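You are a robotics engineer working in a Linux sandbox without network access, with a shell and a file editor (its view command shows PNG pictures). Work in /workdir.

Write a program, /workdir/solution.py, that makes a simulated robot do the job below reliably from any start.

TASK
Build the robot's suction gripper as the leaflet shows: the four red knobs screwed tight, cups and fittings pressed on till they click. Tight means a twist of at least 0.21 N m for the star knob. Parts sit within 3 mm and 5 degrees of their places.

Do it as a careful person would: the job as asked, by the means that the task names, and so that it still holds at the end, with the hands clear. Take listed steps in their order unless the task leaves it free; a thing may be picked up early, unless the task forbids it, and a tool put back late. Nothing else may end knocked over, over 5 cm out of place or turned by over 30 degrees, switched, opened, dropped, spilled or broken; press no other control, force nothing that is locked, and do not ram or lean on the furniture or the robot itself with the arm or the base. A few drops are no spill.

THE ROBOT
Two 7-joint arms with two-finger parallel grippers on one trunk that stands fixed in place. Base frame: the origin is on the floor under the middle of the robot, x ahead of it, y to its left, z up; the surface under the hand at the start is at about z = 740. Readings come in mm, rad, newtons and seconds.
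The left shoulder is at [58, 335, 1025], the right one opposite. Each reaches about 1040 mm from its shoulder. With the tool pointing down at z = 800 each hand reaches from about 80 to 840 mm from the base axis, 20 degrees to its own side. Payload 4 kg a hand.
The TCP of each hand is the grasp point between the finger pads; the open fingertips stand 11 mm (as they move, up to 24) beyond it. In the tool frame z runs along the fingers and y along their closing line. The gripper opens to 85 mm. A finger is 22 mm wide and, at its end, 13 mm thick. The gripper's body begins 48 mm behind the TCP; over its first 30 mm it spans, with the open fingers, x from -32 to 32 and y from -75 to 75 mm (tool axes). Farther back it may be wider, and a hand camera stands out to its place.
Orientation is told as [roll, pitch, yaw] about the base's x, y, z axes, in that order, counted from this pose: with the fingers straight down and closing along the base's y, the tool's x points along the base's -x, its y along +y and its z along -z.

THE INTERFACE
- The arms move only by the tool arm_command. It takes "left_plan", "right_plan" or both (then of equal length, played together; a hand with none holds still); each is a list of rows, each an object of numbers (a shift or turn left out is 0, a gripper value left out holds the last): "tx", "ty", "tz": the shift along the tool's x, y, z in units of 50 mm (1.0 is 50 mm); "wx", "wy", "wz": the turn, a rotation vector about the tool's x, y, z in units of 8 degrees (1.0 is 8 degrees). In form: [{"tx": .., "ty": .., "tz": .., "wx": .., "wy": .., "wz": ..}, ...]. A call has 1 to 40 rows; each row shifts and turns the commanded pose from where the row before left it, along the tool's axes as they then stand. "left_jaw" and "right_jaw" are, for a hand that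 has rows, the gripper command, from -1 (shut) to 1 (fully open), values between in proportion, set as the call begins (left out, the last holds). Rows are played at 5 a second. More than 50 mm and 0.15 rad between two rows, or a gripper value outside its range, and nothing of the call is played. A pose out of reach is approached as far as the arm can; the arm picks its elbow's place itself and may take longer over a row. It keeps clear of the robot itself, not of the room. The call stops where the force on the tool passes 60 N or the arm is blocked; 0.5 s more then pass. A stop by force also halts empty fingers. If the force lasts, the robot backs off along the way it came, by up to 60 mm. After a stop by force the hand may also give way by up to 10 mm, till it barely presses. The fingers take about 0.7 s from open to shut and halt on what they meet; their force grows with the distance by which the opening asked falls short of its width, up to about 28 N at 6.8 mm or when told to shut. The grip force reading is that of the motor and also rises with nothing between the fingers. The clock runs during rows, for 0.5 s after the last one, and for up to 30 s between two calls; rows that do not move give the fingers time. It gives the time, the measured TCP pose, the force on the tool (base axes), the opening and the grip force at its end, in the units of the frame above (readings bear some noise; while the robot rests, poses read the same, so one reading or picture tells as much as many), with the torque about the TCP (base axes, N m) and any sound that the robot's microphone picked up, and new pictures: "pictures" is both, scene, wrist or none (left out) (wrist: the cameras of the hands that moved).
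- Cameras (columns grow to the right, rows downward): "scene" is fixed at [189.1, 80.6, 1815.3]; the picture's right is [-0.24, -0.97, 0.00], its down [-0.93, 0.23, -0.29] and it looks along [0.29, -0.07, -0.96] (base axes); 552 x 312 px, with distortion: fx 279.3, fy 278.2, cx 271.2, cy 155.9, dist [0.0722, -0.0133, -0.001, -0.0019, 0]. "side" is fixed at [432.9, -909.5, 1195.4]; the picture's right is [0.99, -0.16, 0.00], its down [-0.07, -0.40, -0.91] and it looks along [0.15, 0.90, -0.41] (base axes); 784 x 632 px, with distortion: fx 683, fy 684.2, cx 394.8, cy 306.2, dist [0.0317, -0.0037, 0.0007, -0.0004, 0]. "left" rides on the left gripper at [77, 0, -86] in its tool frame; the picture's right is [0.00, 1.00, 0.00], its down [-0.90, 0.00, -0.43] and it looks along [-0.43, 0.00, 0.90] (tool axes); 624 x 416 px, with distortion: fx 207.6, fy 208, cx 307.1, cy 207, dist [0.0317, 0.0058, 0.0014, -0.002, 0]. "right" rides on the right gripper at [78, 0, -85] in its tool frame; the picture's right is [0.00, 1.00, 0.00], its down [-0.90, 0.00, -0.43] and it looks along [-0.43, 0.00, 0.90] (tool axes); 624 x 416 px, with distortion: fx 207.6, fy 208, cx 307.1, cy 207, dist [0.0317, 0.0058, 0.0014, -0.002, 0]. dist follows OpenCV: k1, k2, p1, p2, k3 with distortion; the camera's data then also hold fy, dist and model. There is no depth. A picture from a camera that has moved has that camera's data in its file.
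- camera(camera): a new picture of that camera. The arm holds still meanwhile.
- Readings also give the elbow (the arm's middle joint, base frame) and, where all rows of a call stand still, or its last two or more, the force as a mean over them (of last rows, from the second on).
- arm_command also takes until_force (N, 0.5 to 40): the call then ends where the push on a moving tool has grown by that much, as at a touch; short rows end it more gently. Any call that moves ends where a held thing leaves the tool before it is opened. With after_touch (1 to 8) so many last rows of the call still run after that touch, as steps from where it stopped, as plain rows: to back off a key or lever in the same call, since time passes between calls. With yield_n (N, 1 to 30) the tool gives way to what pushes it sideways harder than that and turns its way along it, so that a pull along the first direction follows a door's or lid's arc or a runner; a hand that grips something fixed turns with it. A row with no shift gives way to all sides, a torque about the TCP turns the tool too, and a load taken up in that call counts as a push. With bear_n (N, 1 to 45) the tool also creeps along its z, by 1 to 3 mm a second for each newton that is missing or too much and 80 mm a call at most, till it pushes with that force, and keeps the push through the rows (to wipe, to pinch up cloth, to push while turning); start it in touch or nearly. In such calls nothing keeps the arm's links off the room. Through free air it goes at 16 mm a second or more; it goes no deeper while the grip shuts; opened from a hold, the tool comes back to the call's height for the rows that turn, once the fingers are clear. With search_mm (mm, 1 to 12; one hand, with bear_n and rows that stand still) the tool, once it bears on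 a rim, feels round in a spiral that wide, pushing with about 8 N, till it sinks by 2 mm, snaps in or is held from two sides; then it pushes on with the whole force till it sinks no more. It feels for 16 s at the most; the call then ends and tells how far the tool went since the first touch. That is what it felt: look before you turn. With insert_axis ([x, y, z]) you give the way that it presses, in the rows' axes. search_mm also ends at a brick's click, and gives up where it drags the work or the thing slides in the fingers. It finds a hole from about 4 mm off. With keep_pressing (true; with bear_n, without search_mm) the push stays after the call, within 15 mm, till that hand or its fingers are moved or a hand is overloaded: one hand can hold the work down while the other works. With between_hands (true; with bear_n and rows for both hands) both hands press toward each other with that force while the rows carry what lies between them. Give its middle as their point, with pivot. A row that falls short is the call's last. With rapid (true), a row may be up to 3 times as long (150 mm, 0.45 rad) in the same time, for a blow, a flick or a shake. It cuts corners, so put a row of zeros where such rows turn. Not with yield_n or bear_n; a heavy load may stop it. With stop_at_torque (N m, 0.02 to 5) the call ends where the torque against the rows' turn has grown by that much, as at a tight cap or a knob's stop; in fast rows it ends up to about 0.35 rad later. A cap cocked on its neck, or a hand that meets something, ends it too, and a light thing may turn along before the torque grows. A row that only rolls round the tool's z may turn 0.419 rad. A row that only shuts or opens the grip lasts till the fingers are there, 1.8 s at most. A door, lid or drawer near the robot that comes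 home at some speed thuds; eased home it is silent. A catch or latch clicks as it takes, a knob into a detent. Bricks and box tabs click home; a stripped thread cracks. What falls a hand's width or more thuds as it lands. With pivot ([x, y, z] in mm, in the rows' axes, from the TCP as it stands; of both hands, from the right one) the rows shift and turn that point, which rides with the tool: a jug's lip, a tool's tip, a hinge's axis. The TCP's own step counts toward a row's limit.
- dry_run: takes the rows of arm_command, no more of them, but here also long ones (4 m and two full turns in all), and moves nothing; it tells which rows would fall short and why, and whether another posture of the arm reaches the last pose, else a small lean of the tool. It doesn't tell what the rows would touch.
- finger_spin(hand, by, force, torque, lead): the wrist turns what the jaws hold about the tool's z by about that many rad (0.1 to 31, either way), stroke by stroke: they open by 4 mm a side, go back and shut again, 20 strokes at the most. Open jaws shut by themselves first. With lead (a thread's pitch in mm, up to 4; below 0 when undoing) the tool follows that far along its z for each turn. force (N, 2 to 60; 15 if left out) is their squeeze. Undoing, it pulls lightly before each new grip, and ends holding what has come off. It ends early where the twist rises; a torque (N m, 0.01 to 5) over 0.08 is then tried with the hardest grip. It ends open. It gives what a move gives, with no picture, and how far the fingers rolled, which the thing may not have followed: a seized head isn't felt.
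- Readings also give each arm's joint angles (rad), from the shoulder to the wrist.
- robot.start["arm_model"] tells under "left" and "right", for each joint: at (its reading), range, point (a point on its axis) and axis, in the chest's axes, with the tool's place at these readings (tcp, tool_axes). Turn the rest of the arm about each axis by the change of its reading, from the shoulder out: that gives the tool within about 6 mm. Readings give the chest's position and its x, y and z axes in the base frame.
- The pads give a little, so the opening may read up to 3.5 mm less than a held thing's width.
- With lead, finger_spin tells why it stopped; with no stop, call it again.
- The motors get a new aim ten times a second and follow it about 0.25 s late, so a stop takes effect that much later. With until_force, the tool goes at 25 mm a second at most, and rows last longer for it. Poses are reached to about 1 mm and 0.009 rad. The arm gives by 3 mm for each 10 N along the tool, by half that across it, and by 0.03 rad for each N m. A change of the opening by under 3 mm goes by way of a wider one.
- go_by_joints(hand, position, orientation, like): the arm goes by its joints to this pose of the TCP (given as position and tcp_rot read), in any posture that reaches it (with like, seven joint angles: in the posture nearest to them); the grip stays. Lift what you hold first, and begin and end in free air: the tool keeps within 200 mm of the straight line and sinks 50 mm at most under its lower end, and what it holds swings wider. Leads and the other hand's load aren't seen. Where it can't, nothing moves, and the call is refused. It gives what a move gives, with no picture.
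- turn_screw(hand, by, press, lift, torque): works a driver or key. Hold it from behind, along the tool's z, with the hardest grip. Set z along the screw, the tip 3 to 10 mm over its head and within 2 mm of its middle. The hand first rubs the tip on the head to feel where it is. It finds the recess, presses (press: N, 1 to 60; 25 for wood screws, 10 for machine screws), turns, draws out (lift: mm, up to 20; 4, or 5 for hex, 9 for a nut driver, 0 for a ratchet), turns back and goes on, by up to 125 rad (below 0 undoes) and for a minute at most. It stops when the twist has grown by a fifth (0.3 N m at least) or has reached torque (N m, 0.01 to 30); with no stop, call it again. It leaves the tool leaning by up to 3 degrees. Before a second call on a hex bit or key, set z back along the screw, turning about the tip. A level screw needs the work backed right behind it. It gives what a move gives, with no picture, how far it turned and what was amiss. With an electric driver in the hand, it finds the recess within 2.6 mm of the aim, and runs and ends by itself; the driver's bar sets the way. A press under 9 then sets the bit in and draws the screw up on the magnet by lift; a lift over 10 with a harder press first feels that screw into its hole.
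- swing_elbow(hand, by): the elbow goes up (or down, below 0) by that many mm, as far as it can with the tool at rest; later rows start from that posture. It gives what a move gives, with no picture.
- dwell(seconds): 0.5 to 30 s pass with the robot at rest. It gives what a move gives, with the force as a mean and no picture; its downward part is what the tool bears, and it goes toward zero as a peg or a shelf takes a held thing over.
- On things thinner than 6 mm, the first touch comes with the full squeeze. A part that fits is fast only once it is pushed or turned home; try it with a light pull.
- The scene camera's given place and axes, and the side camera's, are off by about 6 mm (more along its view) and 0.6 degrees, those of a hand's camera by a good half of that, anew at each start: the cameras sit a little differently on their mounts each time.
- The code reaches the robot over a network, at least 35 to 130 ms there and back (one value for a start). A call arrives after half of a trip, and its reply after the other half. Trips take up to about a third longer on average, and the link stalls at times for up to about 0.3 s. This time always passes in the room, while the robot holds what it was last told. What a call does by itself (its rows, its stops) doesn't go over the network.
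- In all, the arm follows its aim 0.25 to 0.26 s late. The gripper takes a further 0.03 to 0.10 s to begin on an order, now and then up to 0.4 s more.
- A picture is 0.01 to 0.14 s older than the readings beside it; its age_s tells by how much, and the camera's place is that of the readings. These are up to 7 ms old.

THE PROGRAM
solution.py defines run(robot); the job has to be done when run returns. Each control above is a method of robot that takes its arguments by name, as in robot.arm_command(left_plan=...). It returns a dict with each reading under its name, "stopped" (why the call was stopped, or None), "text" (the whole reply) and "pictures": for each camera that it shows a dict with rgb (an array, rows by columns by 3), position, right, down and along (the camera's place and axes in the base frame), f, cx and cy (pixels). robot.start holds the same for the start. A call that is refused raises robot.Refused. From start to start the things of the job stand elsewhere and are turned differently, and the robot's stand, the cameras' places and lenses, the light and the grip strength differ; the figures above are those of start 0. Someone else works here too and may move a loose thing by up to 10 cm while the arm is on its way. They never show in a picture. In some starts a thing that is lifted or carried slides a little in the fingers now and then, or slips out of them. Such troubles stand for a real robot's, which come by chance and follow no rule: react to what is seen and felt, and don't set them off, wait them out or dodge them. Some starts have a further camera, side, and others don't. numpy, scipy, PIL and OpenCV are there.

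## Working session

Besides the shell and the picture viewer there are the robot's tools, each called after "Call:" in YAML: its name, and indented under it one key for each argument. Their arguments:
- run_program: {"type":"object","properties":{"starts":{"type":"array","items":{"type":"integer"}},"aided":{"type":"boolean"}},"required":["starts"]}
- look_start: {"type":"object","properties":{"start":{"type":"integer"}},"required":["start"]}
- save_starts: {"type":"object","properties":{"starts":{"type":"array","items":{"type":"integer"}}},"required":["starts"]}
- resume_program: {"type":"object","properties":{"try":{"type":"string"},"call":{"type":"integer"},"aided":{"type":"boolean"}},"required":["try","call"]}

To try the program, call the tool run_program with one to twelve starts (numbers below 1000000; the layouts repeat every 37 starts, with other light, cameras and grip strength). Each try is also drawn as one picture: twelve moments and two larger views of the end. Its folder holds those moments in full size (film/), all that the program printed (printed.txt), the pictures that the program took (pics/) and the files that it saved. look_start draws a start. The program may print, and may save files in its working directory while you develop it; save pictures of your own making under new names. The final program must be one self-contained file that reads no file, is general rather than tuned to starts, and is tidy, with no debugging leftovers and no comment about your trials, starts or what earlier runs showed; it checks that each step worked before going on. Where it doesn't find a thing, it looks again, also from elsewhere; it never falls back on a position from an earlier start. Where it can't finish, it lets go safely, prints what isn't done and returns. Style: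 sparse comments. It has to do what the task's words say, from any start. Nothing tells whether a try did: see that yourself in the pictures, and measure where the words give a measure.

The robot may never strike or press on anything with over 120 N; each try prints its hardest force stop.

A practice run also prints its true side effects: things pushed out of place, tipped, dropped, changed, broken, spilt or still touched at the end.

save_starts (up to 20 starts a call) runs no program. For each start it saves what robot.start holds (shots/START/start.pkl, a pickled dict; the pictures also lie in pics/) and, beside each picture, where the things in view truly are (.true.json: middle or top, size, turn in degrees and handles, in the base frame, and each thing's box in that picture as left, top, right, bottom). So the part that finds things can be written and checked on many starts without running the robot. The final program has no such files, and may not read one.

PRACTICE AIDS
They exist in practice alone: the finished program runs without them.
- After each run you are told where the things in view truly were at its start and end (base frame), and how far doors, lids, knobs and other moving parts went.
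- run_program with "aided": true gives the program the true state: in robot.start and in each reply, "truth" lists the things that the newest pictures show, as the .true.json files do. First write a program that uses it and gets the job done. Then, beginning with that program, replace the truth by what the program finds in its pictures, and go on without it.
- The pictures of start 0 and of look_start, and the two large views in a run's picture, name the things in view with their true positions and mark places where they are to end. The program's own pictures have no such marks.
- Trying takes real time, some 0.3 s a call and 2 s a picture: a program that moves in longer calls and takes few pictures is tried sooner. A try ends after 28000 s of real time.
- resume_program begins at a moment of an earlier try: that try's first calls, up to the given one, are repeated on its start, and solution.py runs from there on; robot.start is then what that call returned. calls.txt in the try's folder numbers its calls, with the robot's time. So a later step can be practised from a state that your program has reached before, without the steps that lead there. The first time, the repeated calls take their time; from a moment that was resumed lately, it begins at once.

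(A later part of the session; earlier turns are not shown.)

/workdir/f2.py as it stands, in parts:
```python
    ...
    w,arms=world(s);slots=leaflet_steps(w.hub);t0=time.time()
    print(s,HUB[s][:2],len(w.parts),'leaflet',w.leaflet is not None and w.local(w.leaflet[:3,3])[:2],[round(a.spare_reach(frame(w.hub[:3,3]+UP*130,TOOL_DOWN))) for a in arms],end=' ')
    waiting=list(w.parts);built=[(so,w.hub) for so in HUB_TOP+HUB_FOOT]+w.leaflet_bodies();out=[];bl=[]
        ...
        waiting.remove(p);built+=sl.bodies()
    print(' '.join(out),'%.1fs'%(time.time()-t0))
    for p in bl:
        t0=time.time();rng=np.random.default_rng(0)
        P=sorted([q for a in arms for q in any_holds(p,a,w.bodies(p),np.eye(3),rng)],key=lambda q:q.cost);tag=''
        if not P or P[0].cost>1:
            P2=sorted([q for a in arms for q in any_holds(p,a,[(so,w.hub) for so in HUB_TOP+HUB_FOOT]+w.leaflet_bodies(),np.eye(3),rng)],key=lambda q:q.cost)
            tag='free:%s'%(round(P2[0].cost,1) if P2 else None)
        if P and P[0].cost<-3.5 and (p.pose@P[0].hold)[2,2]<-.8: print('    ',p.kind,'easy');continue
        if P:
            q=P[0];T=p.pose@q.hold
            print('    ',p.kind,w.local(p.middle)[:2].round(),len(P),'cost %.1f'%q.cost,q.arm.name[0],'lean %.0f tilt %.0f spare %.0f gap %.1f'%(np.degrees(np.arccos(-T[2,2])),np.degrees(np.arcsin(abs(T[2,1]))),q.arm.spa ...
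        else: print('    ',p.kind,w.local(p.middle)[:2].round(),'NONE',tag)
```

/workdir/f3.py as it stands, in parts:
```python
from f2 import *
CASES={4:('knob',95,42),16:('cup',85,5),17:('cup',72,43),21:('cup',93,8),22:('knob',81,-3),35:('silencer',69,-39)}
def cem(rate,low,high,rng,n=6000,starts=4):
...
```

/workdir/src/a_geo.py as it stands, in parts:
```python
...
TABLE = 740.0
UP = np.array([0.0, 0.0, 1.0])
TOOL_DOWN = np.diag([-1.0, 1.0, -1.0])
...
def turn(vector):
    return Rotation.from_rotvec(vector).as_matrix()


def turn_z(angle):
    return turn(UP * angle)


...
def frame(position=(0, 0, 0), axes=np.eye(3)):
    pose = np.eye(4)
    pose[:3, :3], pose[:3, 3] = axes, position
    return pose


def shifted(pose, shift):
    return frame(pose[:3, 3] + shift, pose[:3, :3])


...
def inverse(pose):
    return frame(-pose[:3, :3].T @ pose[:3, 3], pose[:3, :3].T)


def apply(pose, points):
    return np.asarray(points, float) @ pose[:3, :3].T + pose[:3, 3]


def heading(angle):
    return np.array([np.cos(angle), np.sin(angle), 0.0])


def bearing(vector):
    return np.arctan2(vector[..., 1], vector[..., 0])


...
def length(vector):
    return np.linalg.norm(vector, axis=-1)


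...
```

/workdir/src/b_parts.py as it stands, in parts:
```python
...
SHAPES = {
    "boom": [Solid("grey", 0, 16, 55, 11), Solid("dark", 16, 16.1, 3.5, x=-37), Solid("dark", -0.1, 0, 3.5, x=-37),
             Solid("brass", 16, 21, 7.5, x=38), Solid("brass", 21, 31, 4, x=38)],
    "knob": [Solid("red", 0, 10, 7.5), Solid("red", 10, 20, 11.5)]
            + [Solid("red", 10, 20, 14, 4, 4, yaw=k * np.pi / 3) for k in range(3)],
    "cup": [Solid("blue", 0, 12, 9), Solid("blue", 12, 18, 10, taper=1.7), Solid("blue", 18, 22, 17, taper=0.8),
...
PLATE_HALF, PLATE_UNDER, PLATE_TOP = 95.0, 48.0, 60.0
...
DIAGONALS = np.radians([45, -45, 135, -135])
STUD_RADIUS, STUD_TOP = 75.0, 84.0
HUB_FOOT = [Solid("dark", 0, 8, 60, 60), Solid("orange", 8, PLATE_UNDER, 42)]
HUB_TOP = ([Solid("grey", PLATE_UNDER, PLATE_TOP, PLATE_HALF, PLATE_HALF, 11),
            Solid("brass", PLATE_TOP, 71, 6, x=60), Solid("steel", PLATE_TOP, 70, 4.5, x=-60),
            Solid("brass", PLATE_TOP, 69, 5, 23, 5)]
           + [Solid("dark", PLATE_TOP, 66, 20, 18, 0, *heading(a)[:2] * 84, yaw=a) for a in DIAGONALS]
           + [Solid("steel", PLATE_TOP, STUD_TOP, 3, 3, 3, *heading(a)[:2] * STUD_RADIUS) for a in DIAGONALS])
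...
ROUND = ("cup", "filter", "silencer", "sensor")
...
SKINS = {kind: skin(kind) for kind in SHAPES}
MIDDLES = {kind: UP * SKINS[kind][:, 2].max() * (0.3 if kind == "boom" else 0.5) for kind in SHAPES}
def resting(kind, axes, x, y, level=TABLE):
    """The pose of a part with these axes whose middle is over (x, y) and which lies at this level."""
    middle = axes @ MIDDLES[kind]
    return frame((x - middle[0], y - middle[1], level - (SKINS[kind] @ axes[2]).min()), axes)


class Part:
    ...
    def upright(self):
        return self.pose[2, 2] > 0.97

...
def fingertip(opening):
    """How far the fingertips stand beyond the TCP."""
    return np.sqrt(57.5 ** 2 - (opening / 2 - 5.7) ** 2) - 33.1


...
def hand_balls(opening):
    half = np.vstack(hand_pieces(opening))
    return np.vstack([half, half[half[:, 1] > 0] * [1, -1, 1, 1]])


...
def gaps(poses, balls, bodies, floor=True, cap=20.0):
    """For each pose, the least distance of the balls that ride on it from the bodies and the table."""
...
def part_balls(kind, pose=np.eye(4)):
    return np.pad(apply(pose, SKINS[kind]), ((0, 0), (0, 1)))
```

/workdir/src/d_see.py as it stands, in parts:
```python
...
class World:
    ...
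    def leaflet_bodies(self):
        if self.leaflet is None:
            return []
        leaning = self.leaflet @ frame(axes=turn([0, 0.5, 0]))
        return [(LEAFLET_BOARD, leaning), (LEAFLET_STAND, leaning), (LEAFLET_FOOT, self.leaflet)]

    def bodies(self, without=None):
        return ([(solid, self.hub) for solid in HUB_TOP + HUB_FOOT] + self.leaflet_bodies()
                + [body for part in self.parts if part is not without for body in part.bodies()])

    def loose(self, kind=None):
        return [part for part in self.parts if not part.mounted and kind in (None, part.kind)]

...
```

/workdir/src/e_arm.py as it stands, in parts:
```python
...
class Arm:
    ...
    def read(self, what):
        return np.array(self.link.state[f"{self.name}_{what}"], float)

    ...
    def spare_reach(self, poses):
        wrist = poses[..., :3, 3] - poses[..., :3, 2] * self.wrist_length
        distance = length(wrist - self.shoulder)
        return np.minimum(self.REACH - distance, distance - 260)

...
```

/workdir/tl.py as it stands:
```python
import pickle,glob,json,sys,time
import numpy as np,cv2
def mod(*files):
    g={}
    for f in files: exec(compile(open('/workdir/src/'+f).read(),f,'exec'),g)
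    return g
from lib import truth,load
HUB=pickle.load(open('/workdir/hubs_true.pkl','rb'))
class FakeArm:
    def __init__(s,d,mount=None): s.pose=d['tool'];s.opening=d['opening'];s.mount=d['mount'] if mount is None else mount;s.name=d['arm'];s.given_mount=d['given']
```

```bash
cd /workdir; cat > src/f_plan.py <<'E'


# ---------------------------------------------------------------- planning

Plan = namedtuple("Plan", "cost arm part hold width opening skew way_out place")
Stroke = namedtuple("Stroke", "plan poses")

# For a grip from above: the width, the height at which the pads meet the part, and how far behind the fingertips.
GRIPS = {"boom": (22, 13, 5), "knob": (27, 15, 7), "cup": (39.5, 29, 18), "filter": (28, 21, 12),
         "ejector": (24, 21, 10), "silencer": (17, 27, 12), "sensor": (19, 32, 13)}
ALONG = {"boom": (-27, -8, 12), "ejector": (0, -14, 14)}
LYING = {"knob": 90, "cup": 76, "silencer": 91.5, "sensor": 92.5}
MOST_TWIST, MOST_LEAN, STROKE = 2.45, 1.24, 4 * np.pi / 3
YAWS = np.array([frame(axes=turn_z(k * np.pi / 12)) for k in range(24)])
RISE = UP * np.array([0, 10, 20, 32, 45, 60, 80])[:, None]


class Slot:
    """Where a part belongs: on the hub or on another slot's part. It first touches entry mm higher."""

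    def __init__(self, kind, base, position, entry, yaw=0.0):
        self.kind, self.base, self.entry, self.part = kind, base, entry, None
        self.offset = frame(position, turn_z(yaw))

    @property
    def pose(self):
        base = self.base
        if isinstance(base, Slot):
            base = base.part.pose if base.part else base.pose
        return base @ self.offset

    def bodies(self):
        return [(solid, self.pose) for solid in SHAPES[self.kind]]


def leaflet_steps(hub):
    booms = [Slot("boom", hub, heading(a) * (STUD_RADIUS + 37) + UP * PLATE_TOP, 24, a) for a in DIAGONALS]
    knobs = [Slot("knob", hub, heading(a) * STUD_RADIUS + UP * 82, 2) for a in DIAGONALS]
    cups = [Slot("cup", boom, (38, 0, 21), 10) for boom in booms]
    ejector = Slot("ejector", hub, (0, 0, PLATE_TOP), 9, -np.pi / 2)
    return booms + knobs + cups + [Slot("filter", hub, (60, 0, PLATE_TOP), 11), ejector,
                                   Slot("silencer", ejector, (18, 0, 31), 10), Slot("sensor", hub, (-60, 0, PLATE_TOP), 10)]


def make_holds(width, facings, pitches, contacts, offsets):
    """Poses of the tool in a part's frame: every facing, pitch, point of contact and place of that on the pads."""
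    axes = facings[:, None, :3, :3] @ turn(np.outer(pitches, [0, 1, 0])) @ TOOL_DOWN
    on_pad = np.array([(side, 0, fingertip(width) - depth) for side, depth in offsets])
    holds = np.tile(np.eye(4), (len(facings), len(pitches), len(contacts), len(offsets), 1, 1))
    holds[..., :3, :3] = axes[:, :, None, None]
    holds[..., :3, 3] = np.array(contacts, float)[:, None] - np.einsum("fpij,oj->fpoi", axes, on_pad)[:, :, None]
    return holds.reshape(-1, 4, 4)


def faces(kind):
    """The ways to clasp a part: width, frames whose y is the closing line, and points of contact."""
    width = GRIPS[kind][0]
    if kind == "boom":
        return [(width, YAWS[::12], [(x, 0, z) for x in (-46, -25, 0, 25, 46) for z in (5, 11)]),
                (16, frame(axes=turn([np.pi / 2, 0, 0])) @ YAWS[::12], [(x, y, 8) for x in (-40, -15, 10) for y in (-5, 5)])]
    if kind == "ejector":
        return [(width, YAWS[::12], [(x, 0, z) for x in (-22, 0, 22) for z in (7, 15, 24)]),
                (60, YAWS[6::12], [(0, y, z) for y in (-4, 4) for z in (10, 20)])]
    heights = {"knob": (13, 17), "cup": (29,), "filter": (9, 21, 37), "silencer": (9, 20, 32), "sensor": (10, 24, 39)}
    return [(width, YAWS, [(0, 0, z) for z in heights[kind]])]


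def swept_hand(width, opening):
    return np.vstack([hand_balls(opening), hand_balls(width)[np.ptp(hand_balls(width)[:, 2]) - 330 > -hand_balls(width)[:, 2]]])


def least_gap(poses, ways, balls, bodies, cap=8.0):
    """The least gap over each pose shifted by each of the ways."""
    moved = np.repeat(np.reshape(poses, (-1, 1, 4, 4)), np.shape(ways)[-2], 1)
    moved[..., :3, 3] += ways
    return gaps(moved, balls, bodies, cap=cap).reshape(len(moved), -1).min(1)


def backwards(poses, distances):
    return -poses[..., None, :3, 2] * np.array(distances)[:, None]


def lean_of(poses):
    return np.arccos(np.clip(-poses[..., 2, 2], -1, 1))


def strain(arm, poses, wanted_twist=0.0):
    """How awkward poses are for an arm; infinite where it cannot take them."""
    spare, twist = arm.spare_reach(poses), arm.twist(poses)
    cost = 0.25 * (twist - wanted_twist) ** 2 + np.clip(1 - spare / 25, 0, 1) * 2
    return np.where((spare > 0) & (abs(twist) < MOST_TWIST) & (lean_of(poses) < MOST_LEAN), cost, np.inf)


def crowding(gap):
    return np.where(gap > 2.5, np.maximum(7 - gap, 0) * 0.5, np.inf)


def direct_plans(part, slot, arms, bodies):
    """Ways to take an upright part from above straight to its slot, the best first."""
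    kind = part.kind
    if not part.upright or least_gap(part.pose, RISE[1:], part_balls(kind), bodies)[0] < 2.5:
        return []
    width, height, depth = GRIPS[kind]
    balls, symmetric, alongs = swept_hand(width, width + 14), kind not in ALONG, ALONG.get(kind, [0])
    facings = YAWS[::1 if kind in ROUND else 2 if symmetric else 12]
    plans = []
    for pitch, along in itertools.product([0] if kind == "knob" else [0, -0.2, 0.2, -0.4, 0.4, -0.6, 0.6], alongs):
        if plans and min(plan.cost for plan in plans) < 2.5 + 6 * abs(pitch):
            break
        holds = make_holds(width, facings, [pitch], [(along, 0, height)], [(0, depth)])
        places = slot.pose @ (YAWS @ holds[0] if symmetric else holds)
        costs = []
        for poses, wanted in ((part.pose @ holds, 0.0), (places, STROKE / 2 * (kind == "knob"))):
            cost = np.array([strain(arm, poses, wanted) for arm in arms])
            usable = np.isfinite(cost).any(0)
            if usable.any():
                cost[:, usable] += crowding(least_gap(poses[usable], RISE, balls, bodies))
            costs.append(cost)
        if kind == "knob":
            costs[0] += 1.5 * (np.arange(len(holds)) % 2)
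        for arm, pick, place in zip(arms, *costs):
            for i in np.argsort(pick)[:4]:
                j = place.argmin() if symmetric else i
                cost = pick[i] + place[j] + 6 * abs(pitch) + 0.6 * (along != alongs[0])
                if np.isfinite(cost):
                    plans.append(Plan(cost, arm, part, holds[i], width, width + 14, 0.0, 0 * UP, places[j] @ inverse(holds[i])))
    return sorted(plans, key=lambda plan: plan.cost)


def disorder(kind, axes):
    """How many times a part with these axes has to be turned over before it stands upright."""
    up = axes[..., 2, :3]
    return np.where(up[..., 2] > 0.9, 0, np.where((up[..., 2] < -0.6) | ((kind == "boom") & (abs(up[..., 1]) > 0.7)), 2, 1))


def grip_pose(part, hold, skew):
    """Where the tool grips; with a skew it is turned about the vertical, and the part turns as the jaws shut."""
    tool = part.pose @ hold
    contact = apply(tool, UP * 12)
    return frame(contact, turn_z(skew)) @ shifted(tool, -contact)


def loose_plans(part, arms, bodies):
    """Ways to take a part at any tilt of the hand, so that it can be set down upright, or nearer to that."""
    kind, options = part.kind, []
    goal = max(disorder(kind, part.pose) - 1, 0)
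    lying = np.radians(LYING.get(kind, 90))
    offsets = [(0, 10), (0, 4), (-7, 4), (7, 4)]
    for width, facings, contacts in faces(kind):
        holds = make_holds(width, facings, np.radians(np.arange(-180, 180, 10)), contacts, offsets)
        base = np.tile([0, 0.5, 1, 1], len(holds) // 4) + 0.01 * length(holds[:, :3, 3] - MIDDLES[kind])
        facing = np.repeat(facings[:, :3, :3], len(holds) // len(facings), 0)
        for tilt, skew in itertools.product((0, lying, -lying), (0, 0.45, -0.45) if kind == "boom" else (0,)):
            rests = turn([0, tilt, 0]) @ facing.transpose(0, 2, 1)
            poses = frame(axes=turn_z(skew)) @ shifted(part.pose, -part.middle) @ holds
            poses[:, :3, 3] += part.middle
            rest_lean = lean_of(rests @ holds[:, :3, :3])
            cost = base + 1.5 * (lean_of(poses) ** 2 + rest_lean ** 2) + 8 * abs(skew) + 10 * abs(poses[:, 2, 1])
            cost[(disorder(kind, rests) > goal) | (rest_lean > MOST_LEAN)] = np.inf
            for arm in arms:
                total = cost + strain(arm, poses)
                options += [(total[i], arm, holds[i], width, skew, rests[i]) for i in np.flatnonzero(np.isfinite(total))]
    options.sort(key=lambda option: option[0])
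    plans, balls = [], {}
    for cost, arm, hold, width, skew, rest in options:
        if len(plans) >= 6 or (plans and cost > min(plan.cost for plan in plans) + 1.5):
            break
        opening = width + 10 + 60 * abs(skew)
        if opening not in balls:
            balls[opening] = swept_hand(width, opening)
        tool, place = grip_pose(part, hold, skew), resting(kind, rest, 0, 0)
        if gaps([tool, place @ hold], balls[opening], []).min() < 3 or gaps(tool, balls[opening], bodies, cap=4.0)[0] < 2.5:
            continue
        cost += crowding(least_gap(tool, backwards(tool, (0, 12, 25, 45, 70)), balls[opening], bodies)[0]) + strain(arm, tool) * 0
        way = way_out(part, hold, width, skew, arm, bodies) if np.isfinite(cost) else None
        if way is not None:
            plans.append(Plan(float(cost), arm, part, hold, width, opening, skew, way, place))
    return sorted(plans, key=lambda plan: plan.cost)


def loaded_hand(kind, hold, width):
    return np.vstack([hand_balls(width), part_balls(kind, inverse(hold))])


def way_out(part, hold, width, skew, arm, bodies):
    """The level shift that takes a held part to where it can be lifted."""
    balls = loaded_hand(part.kind, hold, width)
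    tool = shifted(grip_pose(part, hold, skew), UP * 2.5)
    least = min(gaps(tool, balls, bodies)[0], 2.0) - 0.8
    if least_gap(tool, RISE[1:], balls, bodies)[0] > 3:
        return 0 * UP
    for far in (20, 35, 50, 70, 100):
        ways = YAWS[:, :3, 0] * far
        ends = np.array([shifted(tool, way) for way in ways])
        room = least_gap(ends, RISE[1:], balls, bodies, 10.0) + np.minimum(arm.spare_reach(ends), 0)
        for i in np.argsort(-room)[:6]:
            if room[i] > 7 and least_gap(tool, np.linspace(0 * UP, ways[i], 12), balls, bodies)[0] > least:
                return ways[i]
    return None


def rake_strokes(part, booms, arms, hub, bodies_without):
    """Ways to draw a part from under the plate with the side of a boom that is held by one end."""
    local = apply(inverse(hub), part.middle)
    axis = abs(local[:2]).argmax()
    outward = hub[:3, axis] * np.sign(local[axis])
    need = PLATE_HALF + 30 - abs(local[axis])
    skin = apply(part.pose, SKINS[part.kind])
    options = []
    for end, pitch, facing in itertools.product((1, -1), (0, -0.25, 0.25, -0.5, 0.5, -0.75, 0.75), YAWS[::12]):
        hold = make_holds(22, facing[None], [pitch], [(44 * end, 0, 12)], [(0, 6)])[0]
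        for angle, overlap, side in itertools.product(np.arange(-1.0, 1.01, 0.125), (14, 7), (1, -1)):
            push = turn_z(angle) @ outward
            ahead = np.cross(UP, push) * side
            back = ((skin - part.middle) @ push).min() - 11 - 3
            start = frame((*(part.middle + push * back - ahead * (55 - overlap))[:2], TABLE + 12), turn_z(bearing(ahead * -end))) @ hold
            entry = next(far for far in range(20, 400, 10)
                         if abs(apply(inverse(hub), part.middle + push * back + ahead * (overlap - far))[:2]).max() > PLATE_HALF + 22)
            poses = np.array([shifted(start, -ahead * entry), start, shifted(start, push * (need / np.cos(angle) + 3))])
            for arm in arms:
                cost = strain(arm, poses).max() + 3 * angle ** 2 + 3 * abs(pitch) + (overlap < 10) + (end < 0)
                if np.isfinite(cost):
                    options.append((cost, arm, hold, poses, push))
    strokes, picks = [], {}
    for cost, arm, hold, poses, push in sorted(options, key=lambda option: option[0]):
        if (arm, id(hold)) not in picks:
            costs = [strain(arm, boom.pose @ hold)
                     + crowding(least_gap(boom.pose @ hold, RISE, swept_hand(22, 36), bodies_without(boom))[0])
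                     + crowding(least_gap(boom.pose, RISE[1:], part_balls("boom"), bodies_without(boom))[0]) for boom in booms]
            picks[arm, id(hold)] = booms[np.argmin(costs)] if booms and np.isfinite(min(costs)) else None
        boom = picks[arm, id(hold)]
        if boom is None:
            continue
        bodies, balls = bodies_without(boom, part), loaded_hand("boom", hold, 22)
        first, start, last = poses[:, :3, 3]
        ways = np.vstack([np.linspace(first, start, 9), np.linspace(start, last, 6), first + RISE,
                          last - push * 4 + (first - start) * np.linspace(0, 1, 6)[:, None]]) - start
        if (gaps(poses[1], balls, bodies, cap=4.0)[0] > 3 and least_gap(poses[1], ways, balls, bodies)[0] > 3
                and least_gap(poses[1], ways[:9], balls, part.bodies())[0] > 1.5
                and least_gap(part.pose, UP * 9 + np.linspace(0 * UP, last - start, 5), part_balls(part.kind),
                              [body for body in bodies if body[0] not in HUB_TOP])[0] > 1):
            strokes.append(Stroke(Plan(cost, arm, boom, hold, 22, 36, 0.0, 0 * UP, resting("boom", np.eye(3), 0, 0)), poses))
            if len(strokes) == 4:
                break
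    return strokes
E
python - <<'E'
s=open('/workdir/src/f_plan.py').read()
s=s.replace('''    return np.vstack([hand_balls(opening), hand_balls(width)[np.ptp(hand_balls(width)[:, 2]) - 330 > -hand_balls(width)[:, 2]]])''','''    shut = hand_balls(width)
    return np.vstack([hand_balls(opening), shut[shut[:, 2] > 10]])''').replace(" + strain(arm, tool) * 0","")
open('/workdir/src/f_plan.py','w').write(s)
s=open('/workdir/src/d_see.py').read()
s=s.replace('''    def bodies(self, without=None):
        return ([(solid, self.hub) for solid in HUB_TOP + HUB_FOOT] + self.leaflet_bodies()
                + [body for part in self.parts if part is not without for body in part.bodies()])''','''    def bodies(self, *without):
        return ([(solid, self.hub) for solid in HUB_TOP + HUB_FOOT] + self.leaflet_bodies()
                + [body for part in self.parts if part not in without for body in part.bodies()])''')
open('/workdir/src/d_see.py','w').write(s)
s=open('/workdir/f2.py').read()
s=s[:s.index("    for p in bl:")]+'''    for p in bl:
        t0=time.time();P=loose_plans(p,arms,w.bodies(p));tag=''
        if P and P[0].cost<4 : print('    ',p.kind,'easy');continue
        if P:
            q=P[0];T=grip_pose(p,q.hold,q.skew)
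            tag='cost %.1f %s lean %.0f skew %.1f w%d spare %.0f out %s'%(q.cost,q.arm.name[0],np.degrees(lean_of(T)),q.skew,q.width,q.arm.spare_reach(T),q.way_out[:2].round())
        else: tag='NONE free:%d'%len(loose_plans(p,arms,w.bodies(*w.parts)))
        t1=time.time()
        if abs(w.local(p.middle)[:2]).max()<120 and (not P or P[0].cost>6):
            B=[b for b in w.loose('boom') if b is not p];S=rake_strokes(p,B,arms,w.hub,w.bodies)
            tag+=' RAKE '+('%.1f %s'%(S[0].plan.cost,S[0].plan.arm.name[0]) if S else 'none free:%d'%len(rake_strokes(p,B,arms,w.hub,lambda *a:w.bodies(*w.parts))))
        print('    ',p.kind,w.local(p.middle)[:2].round(),tag,'%.0f+%.0fs'%(t1-t0,time.time()-t1))
'''
s=s.replace("print(s,HUB[s][:2],len(w.parts),'leaflet',w.leaflet is not None and w.local(w.leaflet[:3,3])[:2],[round(a.spare_reach(frame(w.hub[:3,3]+UP*130,TOOL_DOWN))) for a in arms],end=' ')","print(s,end=' ')").replace("print(' '.join(out),'%.1fs'%(time.time()-t0))","print(out.count('X'))")
open('/workdir/f2.py','w').write(s)
E
export OMP_NUM_THREADS=1 OPENBLAS_NUM_THREADS=1; (python f2.py $(seq 0 2 36) > o1.txt &  python f2.py $(seq 1 2 35) > o2.txt; wait); cat o1.txt o2.txt | grep -v easy | tr '\n' '~' | sed 's/~     / | /g' | tr '~' '\n'
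```

```text
0 2
2 5 | knob [ 81. -62.] NONE free:1 RAKE 0.5 r 10+4s
4 4 | boom [179.  36.] cost 6.0 r lean 20 skew -0.5 w22 spare 15 out [0. 0.] 0+0s | knob [106. -13.] cost 4.3 r lean 0 skew 0.0 w27 spare 4 out [ 10. -17.] 8+0s | knob [95. 42.] NONE free:0 RAKE 1.3 l 11+4s
6 2 | cup [-44. -85.] cost 6.0 r lean 50 skew 0.0 w39 spare 168 out [ 13. -48.] 11+0s
8 2 | knob [-86.  -5.] cost 4.1 l lean 50 skew 0.0 w27 spare 106 out [-35.   0.] 13+0s
10 3
12 1
14 4
16 4 | cup [85.  5.] NONE free:0 RAKE none free:1 6+10s
18 4
20 1
22 4 | knob [81. -3.] NONE free:0 RAKE 3.5 l 19+11s | cup [-56. -84.] cost 4.9 r lean 60 skew 0.0 w39 spare 146 out [-25. -43.] 11+0s
24 0
26 3 | cup [-88. -29.] cost 4.5 l lean 50 skew 0.0 w39 spare 67 out [-35.   0.] 10+0s
28 3
30 1
32 2
34 1
36 3
1 5
3 3
5 4 | cup [ 76. -79.] cost 4.9 r lean 50 skew 0.0 w39 spare 180 out [ -0. -50.] 7+0s
7 1
9 3
11 2 | cup [-71.  58.] NONE free:6 RAKE 1.3 l 20+5s
13 3 | boom [-57. 118.] cost 4.8 r lean 50 skew 0.0 w22 spare 176 out [-19.   5.] 3+0s
15 3
17 4 | cup [-79. -60.] cost 5.9 r lean 60 skew 0.0 w39 spare 126 out [-50.   0.] 11+0s | cup [72. 43.] NONE free:0 RAKE 0.8 l 11+4s
19 3 | boom [136.  45.] cost 4.4 l lean 40 skew 0.0 w22 spare 27 out [0. 0.] 1+0s
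21 5 | boom [165.  77.] cost 6.0 l lean 20 skew 0.5 w22 spare 19 out [0. 0.] 1+0s | cup [-73. -56.] NONE free:6 RAKE 1.9 l 14+6s | cup [93.  8.] NONE free:0 RAKE none free:4 6+12s
23 2 | cup [ -9. -86.] cost 5.4 r lean 50 skew 0.0 w39 spare 198 out [ -0. -50.] 11+0s
25 5 | knob [97. 59.] NONE free:0 RAKE 0.3 l 16+4s
27 2
29 2 | sensor [-69. -81.] cost 6.2 l lean 60 skew 0.0 w19 spare 208 out [-97.  26.] RAKE none free:4 25+14s
31 1
33 2 | boom [239. 416.] cost 8.3 r lean 50 skew 0.5 w22 spare 24 out [0. 0.] 0+0s
35 4 | silencer [ 69. -39.] NONE free:0 RAKE none free:4 20+14s
```

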